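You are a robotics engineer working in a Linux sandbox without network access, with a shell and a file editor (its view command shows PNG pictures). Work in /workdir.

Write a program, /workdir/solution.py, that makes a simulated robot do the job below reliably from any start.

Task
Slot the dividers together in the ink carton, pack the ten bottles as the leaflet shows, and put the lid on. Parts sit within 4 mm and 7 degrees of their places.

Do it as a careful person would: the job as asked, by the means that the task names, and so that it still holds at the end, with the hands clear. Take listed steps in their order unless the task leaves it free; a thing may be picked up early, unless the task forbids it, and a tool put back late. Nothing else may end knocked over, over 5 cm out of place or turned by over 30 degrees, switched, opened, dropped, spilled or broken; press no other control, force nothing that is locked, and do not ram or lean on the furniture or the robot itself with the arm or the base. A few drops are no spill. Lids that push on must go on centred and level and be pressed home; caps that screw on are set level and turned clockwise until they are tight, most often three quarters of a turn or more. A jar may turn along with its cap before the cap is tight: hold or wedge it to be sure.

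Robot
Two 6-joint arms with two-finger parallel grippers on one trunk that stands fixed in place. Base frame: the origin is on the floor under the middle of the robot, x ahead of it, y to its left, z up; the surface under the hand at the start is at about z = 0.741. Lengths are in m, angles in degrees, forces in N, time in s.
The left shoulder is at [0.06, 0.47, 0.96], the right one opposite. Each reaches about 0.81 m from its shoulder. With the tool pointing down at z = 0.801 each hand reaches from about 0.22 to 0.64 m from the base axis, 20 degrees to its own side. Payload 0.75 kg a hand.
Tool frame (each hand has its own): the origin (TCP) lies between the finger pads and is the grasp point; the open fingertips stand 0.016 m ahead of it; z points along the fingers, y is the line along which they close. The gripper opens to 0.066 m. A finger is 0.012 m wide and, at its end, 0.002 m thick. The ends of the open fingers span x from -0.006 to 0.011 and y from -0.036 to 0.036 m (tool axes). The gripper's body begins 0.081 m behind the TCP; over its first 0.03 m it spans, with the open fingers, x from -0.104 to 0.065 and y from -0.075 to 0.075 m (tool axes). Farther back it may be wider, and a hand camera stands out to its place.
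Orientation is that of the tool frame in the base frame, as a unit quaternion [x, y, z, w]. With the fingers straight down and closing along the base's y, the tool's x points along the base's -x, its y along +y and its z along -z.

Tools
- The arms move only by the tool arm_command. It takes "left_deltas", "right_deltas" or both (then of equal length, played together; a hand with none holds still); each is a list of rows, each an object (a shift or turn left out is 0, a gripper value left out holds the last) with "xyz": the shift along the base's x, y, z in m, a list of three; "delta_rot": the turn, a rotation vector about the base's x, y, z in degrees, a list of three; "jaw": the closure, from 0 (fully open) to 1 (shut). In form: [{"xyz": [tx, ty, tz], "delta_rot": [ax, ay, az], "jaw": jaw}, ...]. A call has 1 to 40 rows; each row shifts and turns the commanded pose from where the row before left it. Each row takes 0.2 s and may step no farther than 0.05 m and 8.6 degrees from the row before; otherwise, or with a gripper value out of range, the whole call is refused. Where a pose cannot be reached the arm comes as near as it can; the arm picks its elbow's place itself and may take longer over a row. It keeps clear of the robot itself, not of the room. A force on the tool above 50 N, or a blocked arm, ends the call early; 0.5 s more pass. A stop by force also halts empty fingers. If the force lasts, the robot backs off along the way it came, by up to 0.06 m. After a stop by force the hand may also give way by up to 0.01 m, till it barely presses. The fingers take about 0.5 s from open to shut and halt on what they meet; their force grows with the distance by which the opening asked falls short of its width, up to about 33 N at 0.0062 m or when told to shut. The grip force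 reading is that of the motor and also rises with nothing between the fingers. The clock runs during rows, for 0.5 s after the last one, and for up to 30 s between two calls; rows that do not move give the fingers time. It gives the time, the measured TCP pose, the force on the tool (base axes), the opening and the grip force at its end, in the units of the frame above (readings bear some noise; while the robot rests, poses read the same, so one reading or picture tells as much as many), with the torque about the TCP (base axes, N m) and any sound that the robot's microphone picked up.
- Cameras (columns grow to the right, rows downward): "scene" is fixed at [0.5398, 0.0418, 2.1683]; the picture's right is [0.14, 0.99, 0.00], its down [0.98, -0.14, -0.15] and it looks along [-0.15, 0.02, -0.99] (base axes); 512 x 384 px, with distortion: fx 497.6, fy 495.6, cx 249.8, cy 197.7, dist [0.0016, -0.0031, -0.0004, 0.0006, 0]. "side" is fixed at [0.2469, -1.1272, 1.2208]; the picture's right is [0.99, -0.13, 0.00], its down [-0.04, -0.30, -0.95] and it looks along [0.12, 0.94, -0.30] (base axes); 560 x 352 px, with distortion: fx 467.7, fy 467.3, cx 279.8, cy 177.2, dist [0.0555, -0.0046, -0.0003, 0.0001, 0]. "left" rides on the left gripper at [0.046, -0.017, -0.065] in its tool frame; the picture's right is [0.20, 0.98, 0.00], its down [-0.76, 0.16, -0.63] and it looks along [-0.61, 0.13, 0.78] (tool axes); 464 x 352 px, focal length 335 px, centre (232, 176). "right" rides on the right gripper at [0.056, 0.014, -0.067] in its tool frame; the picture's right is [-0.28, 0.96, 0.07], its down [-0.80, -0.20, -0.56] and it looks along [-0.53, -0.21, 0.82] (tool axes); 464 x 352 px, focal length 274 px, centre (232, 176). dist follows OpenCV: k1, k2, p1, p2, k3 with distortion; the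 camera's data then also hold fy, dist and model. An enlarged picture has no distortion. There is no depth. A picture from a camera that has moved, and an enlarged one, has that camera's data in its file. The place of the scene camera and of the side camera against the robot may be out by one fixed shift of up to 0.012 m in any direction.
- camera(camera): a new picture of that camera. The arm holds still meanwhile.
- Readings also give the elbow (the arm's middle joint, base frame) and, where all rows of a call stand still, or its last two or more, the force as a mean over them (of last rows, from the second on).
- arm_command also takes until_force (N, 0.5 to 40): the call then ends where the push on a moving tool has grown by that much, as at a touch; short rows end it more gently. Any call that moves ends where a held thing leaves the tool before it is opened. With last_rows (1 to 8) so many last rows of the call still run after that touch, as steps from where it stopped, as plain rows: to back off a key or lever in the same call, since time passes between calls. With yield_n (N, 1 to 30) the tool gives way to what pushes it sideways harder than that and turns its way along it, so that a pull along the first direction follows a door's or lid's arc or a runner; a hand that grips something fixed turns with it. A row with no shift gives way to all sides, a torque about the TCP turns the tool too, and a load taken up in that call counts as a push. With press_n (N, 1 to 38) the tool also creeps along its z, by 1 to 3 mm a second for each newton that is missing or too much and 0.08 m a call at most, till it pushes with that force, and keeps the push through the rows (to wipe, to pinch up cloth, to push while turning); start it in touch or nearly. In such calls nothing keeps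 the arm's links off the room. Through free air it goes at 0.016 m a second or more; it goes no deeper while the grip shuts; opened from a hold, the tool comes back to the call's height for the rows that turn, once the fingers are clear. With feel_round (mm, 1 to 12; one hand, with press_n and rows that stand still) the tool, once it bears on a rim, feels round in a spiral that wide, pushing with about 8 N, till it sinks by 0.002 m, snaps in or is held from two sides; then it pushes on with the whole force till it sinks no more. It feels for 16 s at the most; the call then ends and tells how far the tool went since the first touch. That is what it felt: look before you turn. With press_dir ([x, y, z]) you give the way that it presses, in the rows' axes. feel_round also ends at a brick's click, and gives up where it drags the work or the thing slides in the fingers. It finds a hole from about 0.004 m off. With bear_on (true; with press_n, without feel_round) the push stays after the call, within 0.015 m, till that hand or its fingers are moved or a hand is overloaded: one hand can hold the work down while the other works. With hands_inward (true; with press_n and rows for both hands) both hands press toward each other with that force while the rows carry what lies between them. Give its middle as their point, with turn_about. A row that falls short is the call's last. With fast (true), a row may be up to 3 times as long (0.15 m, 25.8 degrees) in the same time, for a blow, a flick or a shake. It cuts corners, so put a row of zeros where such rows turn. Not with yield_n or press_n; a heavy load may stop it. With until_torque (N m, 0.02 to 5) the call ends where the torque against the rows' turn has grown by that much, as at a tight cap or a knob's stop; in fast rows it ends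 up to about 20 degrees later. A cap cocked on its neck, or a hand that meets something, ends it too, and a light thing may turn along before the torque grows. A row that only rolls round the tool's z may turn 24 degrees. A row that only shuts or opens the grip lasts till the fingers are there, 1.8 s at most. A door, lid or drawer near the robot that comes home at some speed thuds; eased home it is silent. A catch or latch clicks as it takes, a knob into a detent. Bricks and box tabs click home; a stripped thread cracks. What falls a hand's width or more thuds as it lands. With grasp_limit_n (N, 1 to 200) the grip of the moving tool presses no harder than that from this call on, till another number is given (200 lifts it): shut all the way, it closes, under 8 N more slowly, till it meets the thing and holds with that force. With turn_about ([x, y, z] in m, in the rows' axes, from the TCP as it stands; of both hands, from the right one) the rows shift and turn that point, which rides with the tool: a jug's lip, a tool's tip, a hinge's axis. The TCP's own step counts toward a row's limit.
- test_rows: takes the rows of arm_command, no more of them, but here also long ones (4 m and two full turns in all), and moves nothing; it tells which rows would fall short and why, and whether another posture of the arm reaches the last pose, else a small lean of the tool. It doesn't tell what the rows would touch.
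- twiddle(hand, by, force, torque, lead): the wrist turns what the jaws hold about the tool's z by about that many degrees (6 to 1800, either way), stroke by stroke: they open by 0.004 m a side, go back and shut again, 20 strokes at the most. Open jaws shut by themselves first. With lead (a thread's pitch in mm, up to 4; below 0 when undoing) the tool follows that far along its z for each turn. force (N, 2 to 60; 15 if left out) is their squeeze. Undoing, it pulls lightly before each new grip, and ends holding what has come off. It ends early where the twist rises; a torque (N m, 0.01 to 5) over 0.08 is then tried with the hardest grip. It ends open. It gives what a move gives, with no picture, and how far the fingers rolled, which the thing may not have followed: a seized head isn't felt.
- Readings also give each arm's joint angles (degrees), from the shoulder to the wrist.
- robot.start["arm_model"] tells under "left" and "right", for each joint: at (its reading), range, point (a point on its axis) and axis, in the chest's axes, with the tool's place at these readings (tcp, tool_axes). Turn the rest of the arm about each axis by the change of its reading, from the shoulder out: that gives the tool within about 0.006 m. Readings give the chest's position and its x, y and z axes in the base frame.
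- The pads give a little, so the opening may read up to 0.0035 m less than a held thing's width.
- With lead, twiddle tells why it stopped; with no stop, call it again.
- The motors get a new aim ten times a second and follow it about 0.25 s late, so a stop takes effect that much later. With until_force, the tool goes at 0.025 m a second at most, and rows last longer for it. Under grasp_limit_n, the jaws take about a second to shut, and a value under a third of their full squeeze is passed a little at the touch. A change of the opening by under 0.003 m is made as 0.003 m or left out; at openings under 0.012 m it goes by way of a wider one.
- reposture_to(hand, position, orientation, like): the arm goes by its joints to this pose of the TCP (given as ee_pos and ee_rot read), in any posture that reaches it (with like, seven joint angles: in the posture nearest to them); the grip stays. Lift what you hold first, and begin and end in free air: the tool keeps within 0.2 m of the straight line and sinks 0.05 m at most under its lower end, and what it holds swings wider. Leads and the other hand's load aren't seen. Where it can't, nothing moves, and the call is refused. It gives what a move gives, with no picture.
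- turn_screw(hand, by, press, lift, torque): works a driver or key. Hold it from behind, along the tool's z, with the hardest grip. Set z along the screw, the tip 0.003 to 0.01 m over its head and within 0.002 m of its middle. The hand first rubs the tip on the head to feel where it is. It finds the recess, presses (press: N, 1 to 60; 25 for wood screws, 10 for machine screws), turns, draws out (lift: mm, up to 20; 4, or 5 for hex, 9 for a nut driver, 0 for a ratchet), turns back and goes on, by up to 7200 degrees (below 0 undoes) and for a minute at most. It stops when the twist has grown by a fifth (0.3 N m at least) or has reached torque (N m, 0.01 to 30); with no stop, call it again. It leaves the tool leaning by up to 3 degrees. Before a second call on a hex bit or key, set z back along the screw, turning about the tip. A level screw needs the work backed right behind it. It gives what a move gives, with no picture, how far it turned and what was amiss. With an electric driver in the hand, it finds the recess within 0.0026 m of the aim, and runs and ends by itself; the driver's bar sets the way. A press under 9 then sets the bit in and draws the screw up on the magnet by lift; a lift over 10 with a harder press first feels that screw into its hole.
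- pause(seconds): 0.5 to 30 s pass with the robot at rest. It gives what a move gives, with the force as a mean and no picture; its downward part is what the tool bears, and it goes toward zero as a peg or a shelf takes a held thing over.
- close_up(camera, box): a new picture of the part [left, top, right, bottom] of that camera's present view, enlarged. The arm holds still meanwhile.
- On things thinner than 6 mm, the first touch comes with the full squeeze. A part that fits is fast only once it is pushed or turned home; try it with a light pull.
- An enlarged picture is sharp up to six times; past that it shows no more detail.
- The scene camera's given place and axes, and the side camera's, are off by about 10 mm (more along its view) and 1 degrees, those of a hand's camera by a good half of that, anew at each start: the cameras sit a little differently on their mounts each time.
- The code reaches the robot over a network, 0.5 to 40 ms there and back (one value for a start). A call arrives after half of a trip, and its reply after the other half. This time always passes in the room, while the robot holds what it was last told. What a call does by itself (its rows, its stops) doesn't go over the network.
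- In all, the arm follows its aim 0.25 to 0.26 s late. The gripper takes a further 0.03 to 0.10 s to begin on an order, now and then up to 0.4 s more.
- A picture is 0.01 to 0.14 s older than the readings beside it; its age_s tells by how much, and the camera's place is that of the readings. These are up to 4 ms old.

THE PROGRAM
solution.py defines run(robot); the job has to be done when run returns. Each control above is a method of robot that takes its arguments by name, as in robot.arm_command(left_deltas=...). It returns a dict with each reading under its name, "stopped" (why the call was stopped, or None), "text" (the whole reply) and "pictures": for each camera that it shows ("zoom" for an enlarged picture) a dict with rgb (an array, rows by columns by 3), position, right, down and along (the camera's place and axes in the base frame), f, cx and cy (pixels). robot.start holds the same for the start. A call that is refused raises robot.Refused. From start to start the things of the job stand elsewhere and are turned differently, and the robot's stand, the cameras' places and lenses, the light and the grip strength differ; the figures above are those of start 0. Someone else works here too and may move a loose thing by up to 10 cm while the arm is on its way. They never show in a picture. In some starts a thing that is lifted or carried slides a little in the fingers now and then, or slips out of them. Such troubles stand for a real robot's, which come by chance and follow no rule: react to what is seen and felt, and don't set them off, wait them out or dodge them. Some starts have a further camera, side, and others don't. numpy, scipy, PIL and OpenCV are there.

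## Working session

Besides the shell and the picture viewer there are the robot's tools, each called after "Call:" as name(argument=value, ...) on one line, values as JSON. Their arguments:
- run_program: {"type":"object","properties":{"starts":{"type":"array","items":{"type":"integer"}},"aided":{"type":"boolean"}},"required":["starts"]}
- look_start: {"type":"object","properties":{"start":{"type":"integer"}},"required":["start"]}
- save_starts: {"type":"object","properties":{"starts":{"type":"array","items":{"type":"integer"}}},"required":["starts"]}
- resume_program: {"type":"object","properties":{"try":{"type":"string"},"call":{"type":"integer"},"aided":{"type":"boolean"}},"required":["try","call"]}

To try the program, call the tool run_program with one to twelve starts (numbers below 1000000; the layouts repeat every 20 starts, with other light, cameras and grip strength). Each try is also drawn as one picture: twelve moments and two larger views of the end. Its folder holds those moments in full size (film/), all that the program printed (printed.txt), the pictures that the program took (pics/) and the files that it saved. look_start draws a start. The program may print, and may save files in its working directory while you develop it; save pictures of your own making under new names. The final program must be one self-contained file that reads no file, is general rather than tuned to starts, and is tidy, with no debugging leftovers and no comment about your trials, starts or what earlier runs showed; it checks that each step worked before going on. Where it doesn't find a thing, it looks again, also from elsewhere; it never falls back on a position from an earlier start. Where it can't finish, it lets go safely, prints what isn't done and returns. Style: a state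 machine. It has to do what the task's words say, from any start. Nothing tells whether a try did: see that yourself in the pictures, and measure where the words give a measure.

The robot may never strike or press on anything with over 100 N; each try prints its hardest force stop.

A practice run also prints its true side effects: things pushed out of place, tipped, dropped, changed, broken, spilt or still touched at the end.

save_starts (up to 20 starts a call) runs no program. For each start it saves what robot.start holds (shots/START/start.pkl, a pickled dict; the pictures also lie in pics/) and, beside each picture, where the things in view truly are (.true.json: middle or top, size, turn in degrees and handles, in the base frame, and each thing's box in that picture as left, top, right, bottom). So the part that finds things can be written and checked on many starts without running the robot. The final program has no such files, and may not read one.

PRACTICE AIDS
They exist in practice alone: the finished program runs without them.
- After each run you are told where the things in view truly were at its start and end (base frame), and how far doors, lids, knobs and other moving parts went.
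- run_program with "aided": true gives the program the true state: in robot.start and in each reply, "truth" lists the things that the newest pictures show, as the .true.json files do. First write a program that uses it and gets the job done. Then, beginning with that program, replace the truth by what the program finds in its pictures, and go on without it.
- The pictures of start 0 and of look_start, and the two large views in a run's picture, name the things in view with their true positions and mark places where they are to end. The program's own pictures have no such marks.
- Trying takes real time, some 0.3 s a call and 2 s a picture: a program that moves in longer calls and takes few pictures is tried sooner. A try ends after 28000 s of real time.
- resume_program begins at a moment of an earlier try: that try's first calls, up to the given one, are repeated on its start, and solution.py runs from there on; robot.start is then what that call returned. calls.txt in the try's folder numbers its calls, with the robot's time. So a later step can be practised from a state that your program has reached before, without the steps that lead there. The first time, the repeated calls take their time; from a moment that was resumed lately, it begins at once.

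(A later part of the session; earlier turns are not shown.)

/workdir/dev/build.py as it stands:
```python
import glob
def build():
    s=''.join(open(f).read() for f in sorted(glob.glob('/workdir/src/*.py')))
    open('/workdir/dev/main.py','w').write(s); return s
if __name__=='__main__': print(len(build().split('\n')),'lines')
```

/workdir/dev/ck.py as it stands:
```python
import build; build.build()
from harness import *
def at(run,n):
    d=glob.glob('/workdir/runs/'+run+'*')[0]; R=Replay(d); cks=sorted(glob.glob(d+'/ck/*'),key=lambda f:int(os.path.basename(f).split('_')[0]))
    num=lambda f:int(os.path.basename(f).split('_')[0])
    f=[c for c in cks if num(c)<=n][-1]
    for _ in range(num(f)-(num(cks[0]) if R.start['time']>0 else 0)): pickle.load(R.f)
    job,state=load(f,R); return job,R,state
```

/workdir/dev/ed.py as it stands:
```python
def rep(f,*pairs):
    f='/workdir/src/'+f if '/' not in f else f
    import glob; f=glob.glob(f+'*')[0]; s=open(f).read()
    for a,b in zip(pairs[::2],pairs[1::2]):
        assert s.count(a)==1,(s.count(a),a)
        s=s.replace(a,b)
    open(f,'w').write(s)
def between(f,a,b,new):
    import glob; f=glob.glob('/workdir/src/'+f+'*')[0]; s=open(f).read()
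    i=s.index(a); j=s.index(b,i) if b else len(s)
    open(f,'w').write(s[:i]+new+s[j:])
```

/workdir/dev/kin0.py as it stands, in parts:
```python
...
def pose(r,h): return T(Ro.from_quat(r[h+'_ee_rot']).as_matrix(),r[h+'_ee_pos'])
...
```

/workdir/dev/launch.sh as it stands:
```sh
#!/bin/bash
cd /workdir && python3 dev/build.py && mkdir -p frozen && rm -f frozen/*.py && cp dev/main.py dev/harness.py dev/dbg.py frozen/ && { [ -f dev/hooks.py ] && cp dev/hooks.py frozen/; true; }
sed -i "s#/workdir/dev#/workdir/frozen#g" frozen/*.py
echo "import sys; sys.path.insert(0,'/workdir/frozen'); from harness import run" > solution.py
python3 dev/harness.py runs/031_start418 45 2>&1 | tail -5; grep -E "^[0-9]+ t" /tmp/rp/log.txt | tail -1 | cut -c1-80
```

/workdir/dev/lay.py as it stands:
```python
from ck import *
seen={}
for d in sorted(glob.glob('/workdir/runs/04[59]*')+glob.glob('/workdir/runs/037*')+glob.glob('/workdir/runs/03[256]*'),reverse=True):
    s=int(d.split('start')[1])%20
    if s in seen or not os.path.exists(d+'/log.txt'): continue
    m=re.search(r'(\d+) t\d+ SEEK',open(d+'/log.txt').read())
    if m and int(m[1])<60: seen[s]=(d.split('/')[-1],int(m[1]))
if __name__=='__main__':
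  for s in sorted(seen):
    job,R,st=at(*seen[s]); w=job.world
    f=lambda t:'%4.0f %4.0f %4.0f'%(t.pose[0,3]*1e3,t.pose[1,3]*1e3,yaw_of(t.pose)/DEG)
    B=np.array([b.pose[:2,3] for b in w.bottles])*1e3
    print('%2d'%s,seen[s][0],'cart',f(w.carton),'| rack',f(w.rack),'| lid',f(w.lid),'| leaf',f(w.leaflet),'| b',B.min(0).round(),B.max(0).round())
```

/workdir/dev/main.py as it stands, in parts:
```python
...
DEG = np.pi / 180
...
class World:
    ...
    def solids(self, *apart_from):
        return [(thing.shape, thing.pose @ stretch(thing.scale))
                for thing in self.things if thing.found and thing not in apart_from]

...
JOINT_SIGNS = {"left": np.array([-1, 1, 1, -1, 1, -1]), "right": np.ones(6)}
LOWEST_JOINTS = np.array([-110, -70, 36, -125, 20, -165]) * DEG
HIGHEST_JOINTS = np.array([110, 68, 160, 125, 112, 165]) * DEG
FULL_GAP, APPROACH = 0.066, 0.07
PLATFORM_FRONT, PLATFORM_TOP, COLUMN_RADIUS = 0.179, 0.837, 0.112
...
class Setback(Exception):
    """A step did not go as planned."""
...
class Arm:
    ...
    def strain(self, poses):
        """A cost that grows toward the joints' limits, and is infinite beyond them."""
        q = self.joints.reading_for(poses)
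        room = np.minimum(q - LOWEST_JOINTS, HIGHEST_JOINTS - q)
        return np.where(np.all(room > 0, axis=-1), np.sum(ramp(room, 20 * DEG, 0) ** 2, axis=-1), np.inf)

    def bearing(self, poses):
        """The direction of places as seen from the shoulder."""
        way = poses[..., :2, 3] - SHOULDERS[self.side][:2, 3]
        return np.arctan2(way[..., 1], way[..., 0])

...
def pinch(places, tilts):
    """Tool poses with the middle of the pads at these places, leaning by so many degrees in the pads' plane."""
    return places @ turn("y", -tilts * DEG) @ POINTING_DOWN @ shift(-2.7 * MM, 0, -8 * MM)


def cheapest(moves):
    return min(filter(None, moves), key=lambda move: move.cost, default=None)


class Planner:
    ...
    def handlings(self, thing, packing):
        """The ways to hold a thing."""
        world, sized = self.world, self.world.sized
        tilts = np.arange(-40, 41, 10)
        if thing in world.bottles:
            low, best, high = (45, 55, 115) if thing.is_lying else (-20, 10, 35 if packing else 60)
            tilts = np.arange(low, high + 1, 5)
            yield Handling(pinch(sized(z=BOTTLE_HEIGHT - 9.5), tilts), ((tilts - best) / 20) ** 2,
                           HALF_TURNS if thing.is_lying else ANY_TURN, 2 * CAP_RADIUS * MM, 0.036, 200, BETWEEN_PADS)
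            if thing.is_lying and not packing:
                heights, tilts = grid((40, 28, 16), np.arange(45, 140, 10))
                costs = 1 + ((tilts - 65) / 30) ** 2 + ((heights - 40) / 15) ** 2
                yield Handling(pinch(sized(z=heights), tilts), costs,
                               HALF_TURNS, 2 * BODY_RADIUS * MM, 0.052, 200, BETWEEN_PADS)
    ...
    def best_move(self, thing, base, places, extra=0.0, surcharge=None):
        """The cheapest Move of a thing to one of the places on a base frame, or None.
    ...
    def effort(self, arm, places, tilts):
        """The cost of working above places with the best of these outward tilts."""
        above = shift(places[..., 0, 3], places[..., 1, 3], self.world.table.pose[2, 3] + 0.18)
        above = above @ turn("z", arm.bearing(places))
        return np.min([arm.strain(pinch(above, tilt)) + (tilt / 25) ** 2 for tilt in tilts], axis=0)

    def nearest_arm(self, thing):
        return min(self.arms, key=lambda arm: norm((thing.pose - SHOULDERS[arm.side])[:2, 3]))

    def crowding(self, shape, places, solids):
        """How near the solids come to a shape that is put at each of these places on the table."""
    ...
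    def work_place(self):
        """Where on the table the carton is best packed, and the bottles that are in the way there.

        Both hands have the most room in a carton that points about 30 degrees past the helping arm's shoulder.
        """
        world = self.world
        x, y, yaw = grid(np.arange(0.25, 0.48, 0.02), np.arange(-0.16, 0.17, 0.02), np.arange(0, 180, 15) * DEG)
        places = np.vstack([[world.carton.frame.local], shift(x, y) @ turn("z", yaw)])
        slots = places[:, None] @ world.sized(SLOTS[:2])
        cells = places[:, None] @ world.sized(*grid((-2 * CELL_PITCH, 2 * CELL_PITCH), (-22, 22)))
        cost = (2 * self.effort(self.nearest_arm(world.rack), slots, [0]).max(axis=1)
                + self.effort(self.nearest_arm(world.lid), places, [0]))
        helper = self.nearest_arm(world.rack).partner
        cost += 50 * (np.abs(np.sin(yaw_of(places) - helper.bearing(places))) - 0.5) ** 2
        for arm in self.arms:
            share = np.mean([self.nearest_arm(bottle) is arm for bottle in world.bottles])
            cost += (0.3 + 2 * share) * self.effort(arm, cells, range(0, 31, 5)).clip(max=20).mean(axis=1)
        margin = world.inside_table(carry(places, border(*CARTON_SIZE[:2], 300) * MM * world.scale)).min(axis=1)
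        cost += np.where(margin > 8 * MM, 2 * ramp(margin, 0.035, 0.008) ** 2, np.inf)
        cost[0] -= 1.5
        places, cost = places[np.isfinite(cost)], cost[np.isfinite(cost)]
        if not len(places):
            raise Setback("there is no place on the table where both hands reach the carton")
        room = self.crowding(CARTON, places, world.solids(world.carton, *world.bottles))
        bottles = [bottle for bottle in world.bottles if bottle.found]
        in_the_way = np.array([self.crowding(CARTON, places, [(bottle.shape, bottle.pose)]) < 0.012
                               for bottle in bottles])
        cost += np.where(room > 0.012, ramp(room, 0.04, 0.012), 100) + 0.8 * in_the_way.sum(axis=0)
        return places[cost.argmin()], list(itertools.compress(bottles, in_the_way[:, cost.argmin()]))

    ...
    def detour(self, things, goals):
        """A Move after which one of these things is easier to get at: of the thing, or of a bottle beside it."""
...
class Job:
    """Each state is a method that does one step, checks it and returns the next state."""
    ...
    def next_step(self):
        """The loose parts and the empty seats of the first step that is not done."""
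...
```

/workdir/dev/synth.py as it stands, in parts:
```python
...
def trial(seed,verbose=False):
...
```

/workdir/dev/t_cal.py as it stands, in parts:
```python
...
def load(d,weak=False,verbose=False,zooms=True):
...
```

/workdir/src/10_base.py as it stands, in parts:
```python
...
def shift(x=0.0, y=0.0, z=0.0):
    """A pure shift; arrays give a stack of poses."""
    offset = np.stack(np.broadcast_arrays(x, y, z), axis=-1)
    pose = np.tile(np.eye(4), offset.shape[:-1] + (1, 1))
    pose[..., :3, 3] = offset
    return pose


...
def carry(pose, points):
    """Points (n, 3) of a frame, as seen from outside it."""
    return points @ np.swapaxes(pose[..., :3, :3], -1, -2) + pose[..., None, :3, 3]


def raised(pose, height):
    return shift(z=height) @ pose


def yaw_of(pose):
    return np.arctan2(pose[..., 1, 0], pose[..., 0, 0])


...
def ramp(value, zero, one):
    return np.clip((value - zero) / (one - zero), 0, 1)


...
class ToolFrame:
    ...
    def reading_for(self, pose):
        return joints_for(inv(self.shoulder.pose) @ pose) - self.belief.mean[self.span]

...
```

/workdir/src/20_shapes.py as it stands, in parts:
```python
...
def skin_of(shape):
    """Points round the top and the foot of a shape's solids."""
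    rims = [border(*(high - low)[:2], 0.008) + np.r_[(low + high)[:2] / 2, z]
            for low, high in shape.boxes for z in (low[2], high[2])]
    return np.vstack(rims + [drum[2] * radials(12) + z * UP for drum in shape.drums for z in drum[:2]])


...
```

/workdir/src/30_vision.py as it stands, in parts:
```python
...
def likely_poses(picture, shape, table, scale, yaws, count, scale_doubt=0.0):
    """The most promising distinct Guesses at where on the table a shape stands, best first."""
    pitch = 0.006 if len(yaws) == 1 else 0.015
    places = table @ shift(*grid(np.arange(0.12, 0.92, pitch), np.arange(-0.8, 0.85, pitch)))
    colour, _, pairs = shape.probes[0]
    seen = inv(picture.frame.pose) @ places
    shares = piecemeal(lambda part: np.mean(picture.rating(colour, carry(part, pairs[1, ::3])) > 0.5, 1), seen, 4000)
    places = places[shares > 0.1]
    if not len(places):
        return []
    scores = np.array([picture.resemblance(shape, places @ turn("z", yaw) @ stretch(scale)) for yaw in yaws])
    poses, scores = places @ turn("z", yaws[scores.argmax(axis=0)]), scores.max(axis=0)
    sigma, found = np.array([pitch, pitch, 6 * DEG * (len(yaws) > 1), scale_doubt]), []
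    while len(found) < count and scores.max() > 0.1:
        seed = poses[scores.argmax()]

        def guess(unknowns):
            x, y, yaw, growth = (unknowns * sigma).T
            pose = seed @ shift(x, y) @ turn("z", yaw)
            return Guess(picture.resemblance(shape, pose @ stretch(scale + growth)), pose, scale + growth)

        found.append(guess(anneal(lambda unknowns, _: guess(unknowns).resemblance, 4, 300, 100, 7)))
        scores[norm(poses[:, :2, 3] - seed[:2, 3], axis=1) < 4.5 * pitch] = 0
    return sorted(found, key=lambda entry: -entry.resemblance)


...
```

```bash
cd /workdir; ls; cat solution.py | head -3; ls -la runs/049_start873 | head; ls runs/049_start873/ck | wc -l; ls /tmp/sy*.txt; cat /tmp/sy1.txt /tmp/sy2.txt | cut -c1-300 | awk 'NF>5'; grep -c side_look src/70_job.py; ls dev/synth.py
```

```text
dev
frozen
mont.py
pics
runs
shots
solution.py
src
src_023
src_030
src_032
src_035
src_040
src_046
start0
v
import sys; sys.path.insert(0,'/workdir/frozen'); from harness import run
total 1168
drwxr-xr-x   3 agent agent    4096 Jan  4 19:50 .
drwxr-xr-x 184 agent agent    4096 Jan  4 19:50 ..
-rw-r--r--   1 agent agent   15091 Jan  1  1970 calls.txt
drwxr-xr-x   2 agent agent   12288 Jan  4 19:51 ck
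-rw-r--r--   1 agent agent 1035905 Jan  1  1970 film.png
-rw-r--r--   1 agent agent  113844 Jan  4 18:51 log.txt
-rw-r--r--   1 agent agent      61 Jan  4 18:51 printed.txt
-rw-r--r--   1 agent agent      74 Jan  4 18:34 solution.py
156
/tmp/sy1.txt
/tmp/sy2.txt
5 FAIL tm 4 13s L5 cart 483 141 -21 rack 432 521 91 lid 661 432 -81 ['choose: no red bottle is within reach']
113 FAIL tm 7 28s L19 cart 563 109 90 rack 396 334 67 lid 661 448 -82 ['choose: no black bottle is within reach']
129 FAIL tm 2 2s L15 cart 526 57 53 rack 431 158 116 lid 694 330 75 ['choose: no long divider is within reach']
3
dev/synth.py
```

```bash
cd /workdir && export OMP_NUM_THREADS=1 && python3 dev/build.py && cp dev/main.py solution.py && cp -r src src_049; cat /tmp/sy1.txt /tmp/sy2.txt | awk '{print $2}' | sort | uniq -c; ls runs/*/replies.pkl | wc -l; ls -la runs/*/replies.pkl | tail -3; grep -n -A14 "class Replay" dev/harness.py | cut -c1-200; grep -n -A8 "^def load" dev/harness.py | cut -c1-200; grep -n -A8 "^def save" dev/harness.py | cut -c1-200
```

```text
2323 lines
      3 FAIL
    114 ok
14
-rw-r--r-- 1 agent agent   564468 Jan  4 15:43 runs/039_start811/replies.pkl
-rw-r--r-- 1 agent agent 23802919 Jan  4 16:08 runs/041_start806/replies.pkl
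-rw-r--r-- 1 agent agent 40674534 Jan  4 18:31 runs/048_start833/replies.pkl
16:class Replay:
17-    class Refused(Exception): pass
18-    def __init__(s,d,upto=1e9): s.f=open(d+'/replies.pkl','rb'); s.start=pickle.load(s.f); s.n=0; s.t=0; s.truth=[]; s.upto=upto; s.last={}
19-    def __getattr__(s,name):
20-        def call(**kw):
21-            try: n,k,r=pickle.load(s.f)
22-            except EOFError: raise Done
23-            if n!=name or s.n>=s.upto or k.get('camera')!=kw.get('camera'): raise Done
24-            s.n+=1; s.t=r.get('time',s.t); s.truth=r.get('truth',[])
25-            if 'time' in r: s.last=r
26-            return r
27-        return call
28-def shapes():
29-    d={k:v for k,v in vars(main).items() if isinstance(v,Shape)}; d.update(BOTTLES); d.update({'f'+k:v for k,v in FALLEN_BOTTLES.items()}); return d
30-def save(job,R,state,out):
37:def load(f,R):
38-    S=shapes()
39-    class Un(pickle.Unpickler):
40-        def persistent_load(s,p): return R if p=='robot' else S.get(p)
41-    h=open(f,'rb'); R.n,state,_,origin=pickle.load(h); R.origin=origin or os.path.abspath(os.path.dirname(f)+'/..')
42-    R.last=R.start; R.t=R.start['time']; R.start=pickle.load(open(R.origin+'/replies.pkl','rb')); job=Un(h).load(); fresh=Job(R)
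43-    for a,b in [(job,fresh),(job.world,fresh.world),(job.cameras,fresh.cameras),(job.planner,fresh.planner),*zip(job.arms,fresh.arms),*zip(job.world.things,fresh.world.things)]:
44-        for k,v in vars(b).items(): vars(a).setdefault(k,v)
45-    return job,state
30:def save(job,R,state,out):
31-    os.makedirs(out+'/ck',exist_ok=True); f=out+'/ck/%03d_%.1f_%s.pkl'%(R.n,R.t,state)
32-    if glob.glob(out+'/ck/%03d_*'%R.n): return
33-    names={id(v):k for k,v in shapes().items()}
34-    class Pk(pickle.Pickler):
35-        def persistent_id(s,o): return 'robot' if o is R else names.get(id(o)) or ('none' if isinstance(o,Picture) and job.calibrated else None)
36-    with open(f,'wb') as h: pickle.dump((R.n,state,[R.last.get(s+'_ee_pos') for s in('left','right')],vars(R).get('origin')),h); Pk(h).dump(job)
37-def load(f,R):
38-    S=shapes()
```

```bash
cd /workdir/dev && export OMP_NUM_THREADS=1 && ls ../shots | head -3; ls ../shots/0; python3 - <<'E'
import pickle,glob,os
s=pickle.load(open(sorted(glob.glob('/workdir/shots/*/start.pkl'))[0],'rb'))
with open('/workdir/dev/stub.pkl','wb') as f:
    pickle.dump(s,f)
    for _ in range(1500): pickle.dump(('none',{},{}),f)
for d in glob.glob('/workdir/runs/0[34]*/ck'):
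    p=d[:-2]+'replies.pkl'
    if not os.path.exists(p): os.symlink('/workdir/dev/stub.pkl',p)
E
cat > sy1.py <<'E'
from synth import *
np.set_printoptions(precision=0,suppress=True)
ims=[]
for seed in map(int,sys.argv[1:]):
    job=trial(seed); w=job.world
    im=np.full((500,800,3),255,np.uint8); px=lambda p:np.int32(np.stack([400-p[...,1]*550,480-p[...,0]*550],-1))
    cv2.polylines(im,[px(w.table_edge)],True,(0,150,0))
    for t in w.things:
        col={'red':(0,0,255),'blu':(255,0,0),'bla':(0,0,0)}.get(t.name[:3],(50,120,180))
        for u in px(carry(t.pose,skin_of(t.shape)*t.scale)): cv2.circle(im,tuple(map(int,u)),1,col,-1)
    for a in job.arms: cv2.circle(im,tuple(map(int,px(SHOULDERS[a.side][:3,3]))),8,(0,0,0),2)
    print([(b.name,b.pose[:2,3]*1e3,[round(1e3*norm((b.pose-SHOULDERS[a.side])[:2,3])) for a in job.arms]) for b in job.next_step()[0]])
    ims.append(im)
cv2.imwrite('/workdir/v/m.png',cv2.resize(np.hstack(ims),None,fx=.66,fy=.66,interpolation=cv2.INTER_AREA))
E
python3 sy1.py 5 113 129 | cut -c1-400
```

```text
0
1
10
pics
start.pkl
5 FAIL tm 4 15s L5 cart 483 141 -21 rack 432 521 91 lid 661 432 -81 ['choose: no red bottle is within reach']
[('red bottle', array([687.,  19.]), [772, 795])]
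113 FAIL tm 7 27s L19 cart 563 109 90 rack 396 334 67 lid 661 448 -82 ['choose: no black bottle is within reach']
[('black bottle', array([663., -12.]), [772, 757])]
129 FAIL tm 2 3s L15 cart 526 57 53 rack 431 158 116 lid 694 330 75 ['choose: no long divider is within reach']
[('long divider', array([371., 129.]), [462, 675])]
```

View /workdir/v/m.png

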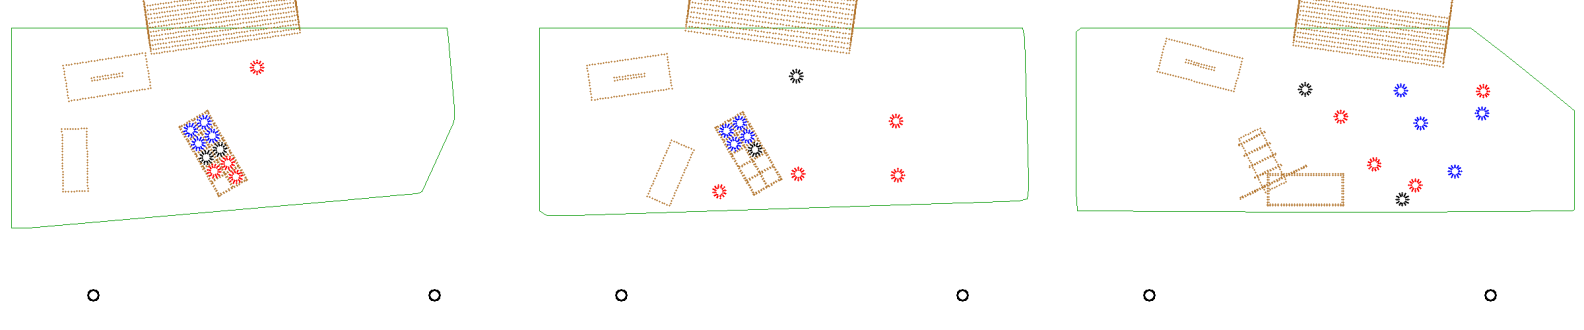

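```bash
cd /workdir/dev && export OMP_NUM_THREADS=1 && cat > wp.py <<'E'
from lay import *
import time
out=[]
for s in sorted(seen):
    job,R,st=at(*seen[s]); t=time.process_time(); p,b=job.planner.work_place()
    out.append('%d:%.0f,%.0f,%.0f/%d'%(s,p[0,3]*1e3,p[1,3]*1e3,yaw_of(p)/DEG,len(b)))
print(' '.join(out),time.process_time()-t)
E
python3 wp.py; python3 - <<'E'
from ed import *
rep('60','35 if packing else 60','35 if packing else 75',
'np.arange(-0.16, 0.17, 0.02), np.arange(0, 180, 15) * DEG)','np.arange(-0.32, 0.33, 0.02), np.arange(0, 180, 15) * DEG)',
'''        cost = (2 * self.effort(self.nearest_arm(world.rack), slots, [0]).max(axis=1)
                + self.effort(self.nearest_arm(world.lid), places, [0]))
        helper = self.nearest_arm(world.rack).partner
        cost += 50 * (np.abs(np.sin(yaw_of(places) - helper.bearing(places))) - 0.5) ** 2
''','''        worker = self.nearest_arm(world.rack)
        cost = 2 * np.minimum(self.effort(worker, slots, [0]), 3 + self.effort(worker, slots, [15])).max(axis=1)
        cost += self.effort(self.nearest_arm(world.lid), places, [0])
        cost += 50 * (np.abs(np.sin(yaw_of(places) - worker.partner.bearing(places))) - 0.5) ** 2
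''','''        if not len(places):
            raise Setback("there is no place on the table where both hands reach the carton")
''','',
'ramp(room, 0.04, 0.012), 100) + 0.8 * in_the_way.sum(axis=0)\n','''ramp(room, 0.04, 0.012), np.inf) + 0.8 * in_the_way.sum(axis=0)
        if not np.isfinite(cost).any():
            raise Setback("there is no free place on the table where the carton can be packed")
''')
E
python3 wp.py; python3 sy1.py 5 113 129 | cut -c1-400
```

```text
0:330,20,30/0 1:330,40,90/1 2:350,20,30/1 3:330,-0,30/0 4:370,20,30/1 5:450,120,30/0 6:370,40,75/0 7:310,40,90/1 8:310,60,90/1 9:310,40,90/2 10:310,40,90/2 11:350,20,30/2 12:350,20,30/2 13:350,20,30/1 14:350,20,30/1 15:430,60,30/1 16:370,40,30/1 18:310,40,90/3 19:370,140,90/0 0.17607610399999984
0:330,20,30/0 1:330,40,90/1 2:350,20,30/1 3:330,0,30/0 4:370,20,30/1 5:370,20,90/1 6:370,40,75/0 7:310,40,90/1 8:310,60,90/1 9:310,40,90/2 10:310,40,90/2 11:350,20,30/2 12:350,20,30/2 13:350,20,30/1 14:350,20,30/1 15:350,0,90/1 16:370,40,30/1 18:310,40,90/3 19:370,20,90/2 0.6842541400000002
5 FAIL tm 3 23s L5 cart 483 141 -21 rack 432 521 91 lid 661 432 -81 ['choose: no red bottle is within reach']
[('red bottle', array([687.,  19.]), [772, 795])]
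113 FAIL tm 5 20s L19 cart 563 109 90 rack 396 334 67 lid 661 448 -82 ['choose: no black bottle is within reach']
[('black bottle', array([663., -12.]), [772, 757])]
129 ok tm 10 28s L15 cart 526 57 53 rack 431 158 116 lid 694 330 75 ['NOHELPER', 'cost short divider 101']
[]
```

View /workdir/v/m.png

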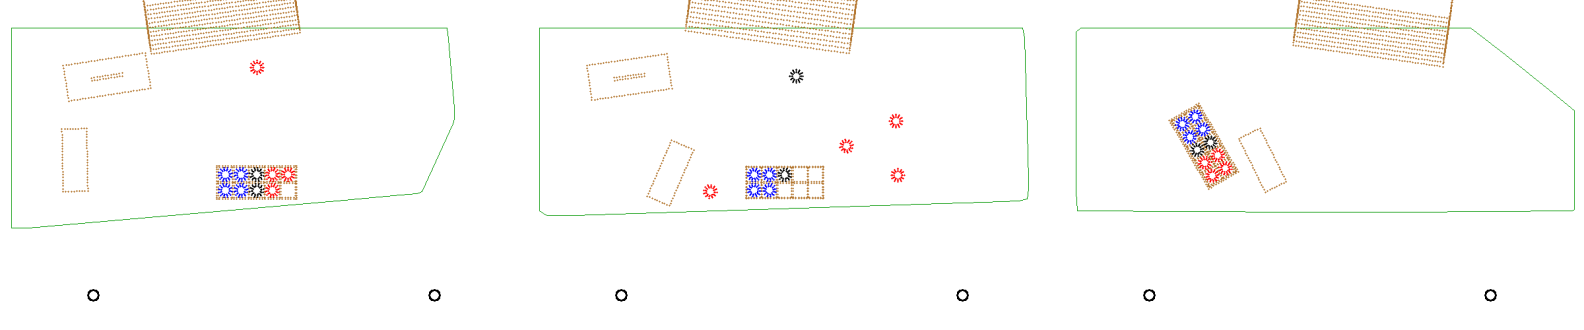

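```bash
cd /workdir/dev && export OMP_NUM_THREADS=1 && python3 - <<'E'
from ed import *
rep('60','''        cost = 2 * np.minimum(self.effort(worker, slots, [0]), 3 + self.effort(worker, slots, [15])).max(axis=1)
        cost += self.effort(self.nearest_arm(world.lid), places, [0])
''','''        cost = 2 * self.effort(worker, slots, [0]).max(axis=1) + self.effort(self.nearest_arm(world.lid), places, [0])
''')
E
python3 wp.py; python3 - <<'E'
from lay import *
np.set_printoptions(precision=0,suppress=True,linewidth=200)
D=[];L=[];C=[]
for s in sorted(seen):
    job,R,st=at(*seen[s]); w=job.world; d=lambda b:min(1e3*norm((b.pose-a.joints.shoulder.pose)[:2,3]) for a in job.arms)
    D+=[d(b) for b in w.bottles]; L.append(d(w.lid)); C.append(d(w.carton))
print(np.sort(D)[-20:],np.sort(L)[-6:],np.sort(C)[-6:])
a=job.arms[1]
for tilt in range(35,80,5):
    r=np.arange(.6,.8,.002); T=pinch(shift(.06+r,-.47,w.table.pose[2,3]+.074),tilt)
    ok=[np.isfinite(a.strain(t)) for t in (T,T@shift(z=-APPROACH),raised(T,CARRYING_HEIGHT),raised(T,.02))]
    k=np.flatnonzero(ok[0]&ok[2])
    print(tilt,[round(1e3*r[o].max()) if o.any() else None for o in ok],a.joints.reading_for(raised(T[k[-1]],CARRYING_HEIGHT))/DEG if len(k) else '',a.joints.reading_for(T[k[-1]])/DEG if len(k) else '')
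print([(j['range']) for j in R.start['arm_model']['right']['joints']] if 'joints' in R.start['arm_model']['right'] else R.start['arm_model']['right'].keys())
E
```

```text
0:330,20,30/0 1:330,40,90/1 2:350,20,30/1 3:330,0,30/0 4:370,20,30/1 5:450,120,30/0 6:370,40,75/0 7:310,40,90/1 8:310,60,90/1 9:310,40,90/2 10:310,40,90/2 11:350,20,30/2 12:350,20,30/2 13:350,20,30/1 14:350,20,30/1 15:430,60,30/1 16:370,40,30/1 18:310,40,90/3 19:370,140,90/0 0.5637976609999988
[633. 634. 635. 635. 636. 637. 642. 643. 644. 644. 649. 653. 675. 680. 686. 700. 711. 727. 729. 736.] [594. 597. 606. 621. 646. 673.] [562. 580. 587. 601. 607. 670.]
35 [710, 746, 696, 710] [-1. 53. 38.  3. 53.  1.] [-1. 59. 47.  3. 38.  1.]
40 [726, 766, 714, 724] [-1. 55. 37.  3. 48.  1.] [-1. 61. 45.  3. 33.  1.]
45 [738, 786, 730, 738] [-1. 56. 36.  3. 41.  1.] [-1. 63. 44.  3. 28.  1.]
50 [750, 800, 744, 752] [-1. 57. 37.  3. 35.  1.] [-1. 65. 42.  3. 22.  1.]
55 [None, None, 758, 762]  
60 [None, None, 770, None]  
65 [None, None, None, None]  
70 [None, None, None, None]  
75 [None, None, None, None]  
dict_keys(['at', 'range', 'point', 'axis', 'slides', 'tcp', 'tool_axes'])
```

```bash
cd /workdir/dev && export OMP_NUM_THREADS=1 && python3 - <<'E'
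from ed import *
rep('60','35 if packing else 75','35 if packing else 65')
rep('50','[-110, -70, 36, -125, 20, -165]','[-110, -70, 36, -125, 10, -165]','[110, 68, 160, 125, 112, 165]) * DEG\n','[110, 73, 160, 125, 112, 165]) * DEG\nEASY_ROOM = np.array([20, 25, 20, 20, 30, 20]) * DEG\n',
'''        room = np.minimum(q - LOWEST_JOINTS, HIGHEST_JOINTS - q)
        return np.where(np.all(room > 0, axis=-1), np.sum(ramp(room, 20 * DEG, 0) ** 2, axis=-1), np.inf)
''','''        cost = np.sum((q - q.clip(*EASY_JOINTS)) ** 2, axis=-1) / (20 * DEG) ** 2
        return np.where(np.all(q == q.clip(*JOINT_LIMITS), axis=-1), cost, np.inf)
''')
between('50','LOWEST_JOINTS =','FULL_GAP, APPROACH','''EASY_JOINTS = np.array([(-90, -50, 56, -105, 40, -145), (90, 48, 140, 105, 92, 145)]) * DEG
JOINT_LIMITS = np.array([(-110, -70, 36, -125, 10, -165), (110, 72, 160, 125, 112, 165)]) * DEG
''')
E
grep -n "LOWEST_J\|HIGHEST_J\|EASY_ROOM" ../src/*; python3 -c "
import pickle; s=pickle.load(open('/workdir/dev/stub.pkl','rb')); print(s['arm_model']['right']['range'])"; python3 wp.py; python3 sy1.py 5 113 | cut -c1-300; cat > hooks.py <<'E'
from dbg import *
def hook(job,P):
    old=Job.choose
    def choose(s):
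        w=s.world; s.k=getattr(s,'k',0)+1; s.tries=s.detours=0; s.move=None
        if s.k>12: return s.finish
        far=[b for b in w.bottles if min(norm((b.pose-a.joints.shoulder.pose)[:2,3]) for a in s.arms)>0.742]
        if far:
            s.move=s.planner.detour(far,w.table.pose@shift([0.35],0.02))
        else:
            for r in (.775,.77,.765,.76,.755,.75):
                sh=s.arms[s.k//2%2].joints.shoulder.pose; sg=np.sign(sh[1,3]); y=sg*np.array([.02,.05,.08])
                pl=shift(sh[0,3]+np.sqrt(r*r-(sh[1,3]-y)**2),y)
                ms=[]
                for b in w.bottles:
                    p=pl[s.planner.crowding(b.shape,pl,w.solids(b))>.012]
                    if len(p): ms.append(s.planner.best_move(b,w.table,p))
                s.move=cheapest(ms)
                if s.move: break
        P('PICK',s.robot.n,s.k,len(far),s.move and (s.move.arm.side,s.move.cost,norm((s.move.thing.pose-s.move.arm.joints.shoulder.pose)[:2,3])))
        return s.inspect if s.move else s.choose
    Job.choose=choose
E
sed -i 's#runs/031_start418 45#runs/048_start833 2#' launch.sh; ./launch.sh | tail -4 | cut -c1-200
```

```text
[[-175.0, 175.0], [-104.0, 70.0], [0.0, 0.0], [2.0, 178.0], [-175.0, 175.0], [-105.0, 126.0], [-175.0, 175.0]]
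0:330,20,30/0 1:330,40,90/1 2:350,20,30/1 3:330,0,30/0 4:370,20,30/1 5:450,120,30/0 6:370,40,75/0 7:310,40,90/1 8:310,60,90/1 9:310,40,90/2 10:310,40,90/2 11:350,20,30/2 12:350,20,30/2 13:350,20,30/1 14:350,20,30/1 15:430,60,30/1 16:370,40,30/1 18:310,40,90/3 19:370,140,90/0 0.6316468690000008
5 FAIL tm 4 15s L5 cart 483 141 -21 rack 432 521 91 lid 661 432 -81 ['cost blue bottle 15', 'cost black bottle 14', 'choose: no red bottle is within reach']
[('red bottle', array([687.,  19.]), [772, 795])]
113 ok tm 8 33s L19 cart 563 109 90 rack 396 334 67 lid 661 448 -82 ['cost black bottle 21']
[]
2322 lines
resumed /workdir/runs/047_start833/ck/112_246.4_align.pkl
```

```bash
cd /workdir/dev && export OMP_NUM_THREADS=1 && sed -i 's/(110, 72, 160/(110, 68, 160/' ../src/50_arm.py && python3 - <<'E'
from synth import *
trial(5,True); trial(113)
E
./launch.sh | tail -1 | cut -c1-200
```

```text
left carton 483 141 159 0.31048612594783165 True
left long divider 502 522 91 0.8126156483018314 False
left short divider 467 522 91 6.168205163519147 False
left short divider 432 521 91 1.075758711024581 False
left short divider 396 521 91 1.138143527365886 False
left short divider 361 520 91 1.2648268856744551 False
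left blue bottle 348 -43 -60 0.13531379561716533 False
left blue bottle 504 35 -50 0.5102864613375107 False
left blue bottle 410 -120 -60 4.259255960266994 False
right blue bottle 631 -147 -10 14.751670875631987 True
left blue bottle 345 225 -50 0.2969801169974711 False
right black bottle 440 -303 -70 14.008155917153609 True
left black bottle 345 225 -40 0.3175472478389282 False
right black bottle 484 -268 -70 14.058604623604104 True
left black bottle 345 225 -40 0.32523947336291503 False
left red bottle 349 36 -60 0.15903345890521522 False
left red bottle 678 176 -30 4.378804181993393 False
right red bottle 640 -253 20 1.0938924914432273 False
choose: no red bottle is within reach
choose: no red bottle is within reach
choose: no red bottle is within reach
choose: no red bottle is within reach
5 FAIL tm 4 16s L5 cart 483 141 -21 rack 432 521 91 lid 661 432 -81 ['cost blue bottle 15', 'cost black bottle 14', 'choose: no red bottle is within reach']
113 ok tm 8 36s L19 cart 563 109 90 rack 396 334 67 lid 661 448 -82 ['cost black bottle 20']
resumed /workdir/runs/047_start833/ck/112_246.4_align.pkl
```

Call:
run_program(starts=[865,879], aided=true)

```text
start 865: the program ran to its end; ended at 636 s after 307 calls; force stops 0; side effects: none; picture: runs/050_start865/film.png
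truly, at the start (base frame, m): ink carton middle [0.508, 0.197, 0.763], turned -3.0 degrees; long divider middle [0.458, 0.456, 0.768], turned 64.0 degrees; short divider middle [0.331, 0.517, 0.768], turned -116.0 degrees; short divider middle [0.363, 0.502, 0.768], turned 64.0 degrees; short divider middle [0.395, 0.487, 0.768], turned 64.0 degrees; short divider middle [0.426, 0.471, 0.768], turned 64.0 degrees; ink bottle middle [0.461, -0.198, 0.774], turned 30.0 degrees; ink bottle middle [0.634, 0.015, 0.774], turned -45.0 degrees; ink bottle middle [0.667, -0.182, 0.774], turned -175.0 degrees; ink bottle middle [0.451, -0.346, 0.774], turned -56.0 degrees; ink bottle middle [0.345, 0.164, 0.774], turned -137.0 degrees; ink bottle middle [0.66, -0.05, 0.774], turned 163.0 degrees; ink bottle middle [0.457, 0.029, 0.774], turned -50.0 degrees; ink bottle middle [0.372, -0.172, 0.774], turned 91.0 degrees; ink bottle middle [0.375, -0.009, 0.774], turned 94.0 degrees; ink bottle middle [0.362, -0.226, 0.774], turned -152.0 degrees
truly, at the end (base frame, m): ink carton middle [0.508, 0.197, 0.763], turned -3.0 degrees; long divider middle [0.458, 0.456, 0.768], turned 64.0 degrees; short divider middle [0.331, 0.517, 0.768], turned -116.0 degrees; short divider middle [0.363, 0.502, 0.768], turned 64.0 degrees; short divider middle [0.395, 0.487, 0.768], turned 64.0 degrees; short divider middle [0.426, 0.471, 0.768], turned 64.0 degrees; ink bottle middle [0.461, -0.198, 0.774], turned 30.0 degrees; ink bottle middle [0.634, 0.015, 0.774], turned -45.0 degrees; ink bottle middle [0.667, -0.182, 0.774], turned -175.0 degrees; ink bottle middle [0.535, -0.349, 0.774], turned -46.0 degrees; ink bottle middle [0.506, 0.324, 0.774], turned 59.0 degrees; ink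 bottle middle [0.66, -0.05, 0.774], turned 163.0 degrees; ink bottle middle [0.457, 0.029, 0.774], turned -50.0 degrees; ink bottle middle [0.409, -0.319, 0.774], turned 68.0 degrees; ink bottle middle [0.375, -0.009, 0.774], turned 94.0 degrees; ink bottle middle [0.362, -0.226, 0.774], turned -152.0 degrees
305 Not done, not in place: long divider, short divider, short divider, short divider, short divider, red bottle, blue bottle, red bottle, blue bottle, red bottle, blue bottle, red bottle, blue bottle, black bottle, black bottle, lid.
packed 0 cpu 123

start 879: the program ran to its end; ended at 191 s after 67 calls; force stops 0; side effects: none; picture: runs/050_start879/film.png
truly, at the start (base frame, m): ink carton middle [0.547, 0.117, 0.766], turned 8.0 degrees; long divider middle [0.512, 0.364, 0.771], turned 77.0 degrees; short divider middle [0.377, 0.394, 0.771], turned 77.0 degrees; short divider middle [0.411, 0.387, 0.771], turned 77.0 degrees; short divider middle [0.444, 0.379, 0.771], turned 77.0 degrees; short divider middle [0.478, 0.372, 0.771], turned 76.0 degrees; ink bottle middle [0.555, -0.079, 0.776], turned 124.0 degrees; ink bottle middle [0.641, -0.075, 0.776], turned 69.0 degrees; ink bottle middle [0.388, 0.004, 0.776], turned -42.0 degrees; ink bottle middle [0.361, -0.382, 0.776], turned 7.0 degrees; ink bottle middle [0.57, -0.241, 0.776], turned -18.0 degrees; ink bottle middle [0.405, -0.233, 0.776], turned -13.0 degrees; ink bottle middle [0.631, -0.365, 0.776], turned -171.0 degrees; ink bottle middle [0.419, -0.106, 0.776], turned 54.0 degrees; ink bottle middle [0.517, -0.143, 0.776], turned -163.0 degrees; ink bottle middle [0.504, -0.23, 0.776], turned -112.0 degrees
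truly, at the end (base frame, m): ink carton middle [0.547, 0.117, 0.766], turned 8.0 degrees; long divider middle [0.512, 0.364, 0.771], turned 77.0 degrees; short divider middle [0.377, 0.394, 0.771], turned 77.0 degrees; short divider middle [0.411, 0.387, 0.771], turned 77.0 degrees; short divider middle [0.444, 0.379, 0.771], turned 77.0 degrees; short divider middle [0.478, 0.372, 0.771], turned 76.0 degrees; ink bottle middle [0.555, -0.079, 0.776], turned 124.0 degrees; ink bottle middle [0.641, -0.075, 0.776], turned 69.0 degrees; ink bottle middle [0.713, 0.087, 0.776], turned -72.0 degrees; ink bottle middle [0.361, -0.382, 0.776], turned 7.0 degrees; ink bottle middle [0.57, -0.241, 0.776], turned -18.0 degrees; ink bottle middle [0.405, -0.233, 0.776], turned -13.0 degrees; ink bottle middle [0.631, -0.365, 0.776], turned -171.0 degrees; ink bottle middle [0.419, -0.106, 0.776], turned 54.0 degrees; ink bottle middle [0.517, -0.143, 0.776], turned -163.0 degrees; ink bottle middle [0.504, -0.23, 0.776], turned -112.0 degrees
65 Not done, not in place: long divider, short divider, short divider, short divider, short divider, red bottle, blue bottle, red bottle, blue bottle, blue bottle, red bottle, blue bottle, red bottle, black bottle, black bottle, lid.
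packed 0 cpu 41
```

```bash
cd /workdir; grep -h -E "PICK|CHOOSE>inspect|Setback" runs/050_start865/log.txt | cut -c1-170 | head -26; echo; grep -h -E "PICK|CHOOSE>inspect|Setback|VERIFY" runs/050_start879/log.txt | cut -c1-170 | head -6
```

```text
PICK 42 1 0 ('left', np.float64(13.702893071668925), np.float64(0.4170400681014639))
PICK 63 2 1 ('left', np.float64(13.870259719523863), np.float64(0.75000412799853))
PICK 83 3 0 ('right', np.float64(16.012802678528317), np.float64(0.4337993850831762))
PICK 106 4 1 ('right', np.float64(16.70705185100682), np.float64(0.7544198965133173))
PICK 126 5 0 ('left', np.float64(13.528366426364695), np.float64(0.46051566555509094))
PICK 147 6 1 ('left', np.float64(16.709925643726177), np.float64(0.7523166788087657))
PICK 167 7 0 ('right', np.float64(16.026939724281153), np.float64(0.4136745936834886))
PICK 188 8 1 ('right', np.float64(16.743410630664943), np.float64(0.7541391639135272))
PICK 208 9 0 ('left', np.float64(13.573706309512898), np.float64(0.4674593399158847))
PICK 229 10 1 ('left', np.float64(16.67324171163248), np.float64(0.7513720350548005))
PICK 249 11 0 ('right', np.float64(16.021226190643265), np.float64(0.45924750873826337))
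PICK 271 12 1 ('right', np.float64(13.894304690694101), np.float64(0.7515307941327332))

PICK 42 1 0 ('left', np.float64(17.555788275797603), np.float64(0.5713383897399805))
64 t179 VERIFY>choose est [2 0 0 0 0 0]
PICK 64 2 1 None
PICK 64 3 1 None
PICK 64 4 1 None
PICK 64 5 1 None
```

```bash
cd /workdir && export OMP_NUM_THREADS=1 && mv dev/hooks.py dev/hooks_far.py; python3 dev/build.py && cp dev/main.py solution.py && rm -rf src_051 && cp -r src src_051; awk 'length>120' solution.py; diff -r src_049 src; python3 -c "
import ast,re,collections
s=open('solution.py').read(); t=ast.parse(s)
names=collections.Counter(re.findall(r'[A-Za-z_]\w*',s))
for n in ast.walk(t):
    if isinstance(n,(ast.FunctionDef,ast.ClassDef)) and names[n.name]<2: print('unused',n.name)
    if isinstance(n,ast.Name) and isinstance(n.ctx,ast.Store) and names[n.id]<2: print('unused',n.id)
import solution"; rm -rf __pycache__; ls runs | grep -E "start(8[89][0-9]|9[0-9][0-9])$"
```

```text
2322 lines
diff -r src_049/50_arm.py src/50_arm.py
6,7c6,7
< LOWEST_JOINTS = np.array([-110, -70, 36, -125, 20, -165]) * DEG
< HIGHEST_JOINTS = np.array([110, 68, 160, 125, 112, 165]) * DEG
---
> EASY_JOINTS = np.array([(-90, -50, 56, -105, 40, -145), (90, 48, 140, 105, 92, 145)]) * DEG
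> JOINT_LIMITS = np.array([(-110, -70, 36, -125, 10, -165), (110, 68, 160, 125, 112, 165)]) * DEG
78,79c78,79
<         room = np.minimum(q - LOWEST_JOINTS, HIGHEST_JOINTS - q)
<         return np.where(np.all(room > 0, axis=-1), np.sum(ramp(room, 20 * DEG, 0) ** 2, axis=-1), np.inf)
---
>         cost = np.sum((q - q.clip(*EASY_JOINTS)) ** 2, axis=-1) / (20 * DEG) ** 2
>         return np.where(np.all(q == q.clip(*JOINT_LIMITS), axis=-1), cost, np.inf)
diff -r src_049/60_plan.py src/60_plan.py
40c40
<             low, best, high = (45, 55, 115) if thing.is_lying else (-20, 10, 35 if packing else 60)
---
>             low, best, high = (45, 55, 115) if thing.is_lying else (-20, 10, 35 if packing else 65)
166c166
<         x, y, yaw = grid(np.arange(0.25, 0.48, 0.02), np.arange(-0.16, 0.17, 0.02), np.arange(0, 180, 15) * DEG)
---
>         x, y, yaw = grid(np.arange(0.25, 0.48, 0.02), np.arange(-0.32, 0.33, 0.02), np.arange(0, 180, 15) * DEG)
170,173c170,172
<         cost = (2 * self.effort(self.nearest_arm(world.rack), slots, [0]).max(axis=1)
<                 + self.effort(self.nearest_arm(world.lid), places, [0]))
<         helper = self.nearest_arm(world.rack).partner
<         cost += 50 * (np.abs(np.sin(yaw_of(places) - helper.bearing(places))) - 0.5) ** 2
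---
>         worker = self.nearest_arm(world.rack)
>         cost = 2 * self.effort(worker, slots, [0]).max(axis=1) + self.effort(self.nearest_arm(world.lid), places, [0])
>         cost += 50 * (np.abs(np.sin(yaw_of(places) - worker.partner.bearing(places))) - 0.5) ** 2
181,182d179
<         if not len(places):
<             raise Setback("there is no place on the table where both hands reach the carton")
187c184,186
<         cost += np.where(room > 0.012, ramp(room, 0.04, 0.012), 100) + 0.8 * in_the_way.sum(axis=0)
---
>         cost += np.where(room > 0.012, ramp(room, 0.04, 0.012), np.inf) + 0.8 * in_the_way.sum(axis=0)
>         if not np.isfinite(cost).any():
>             raise Setback("there is no free place on the table where the carton can be packed")
```

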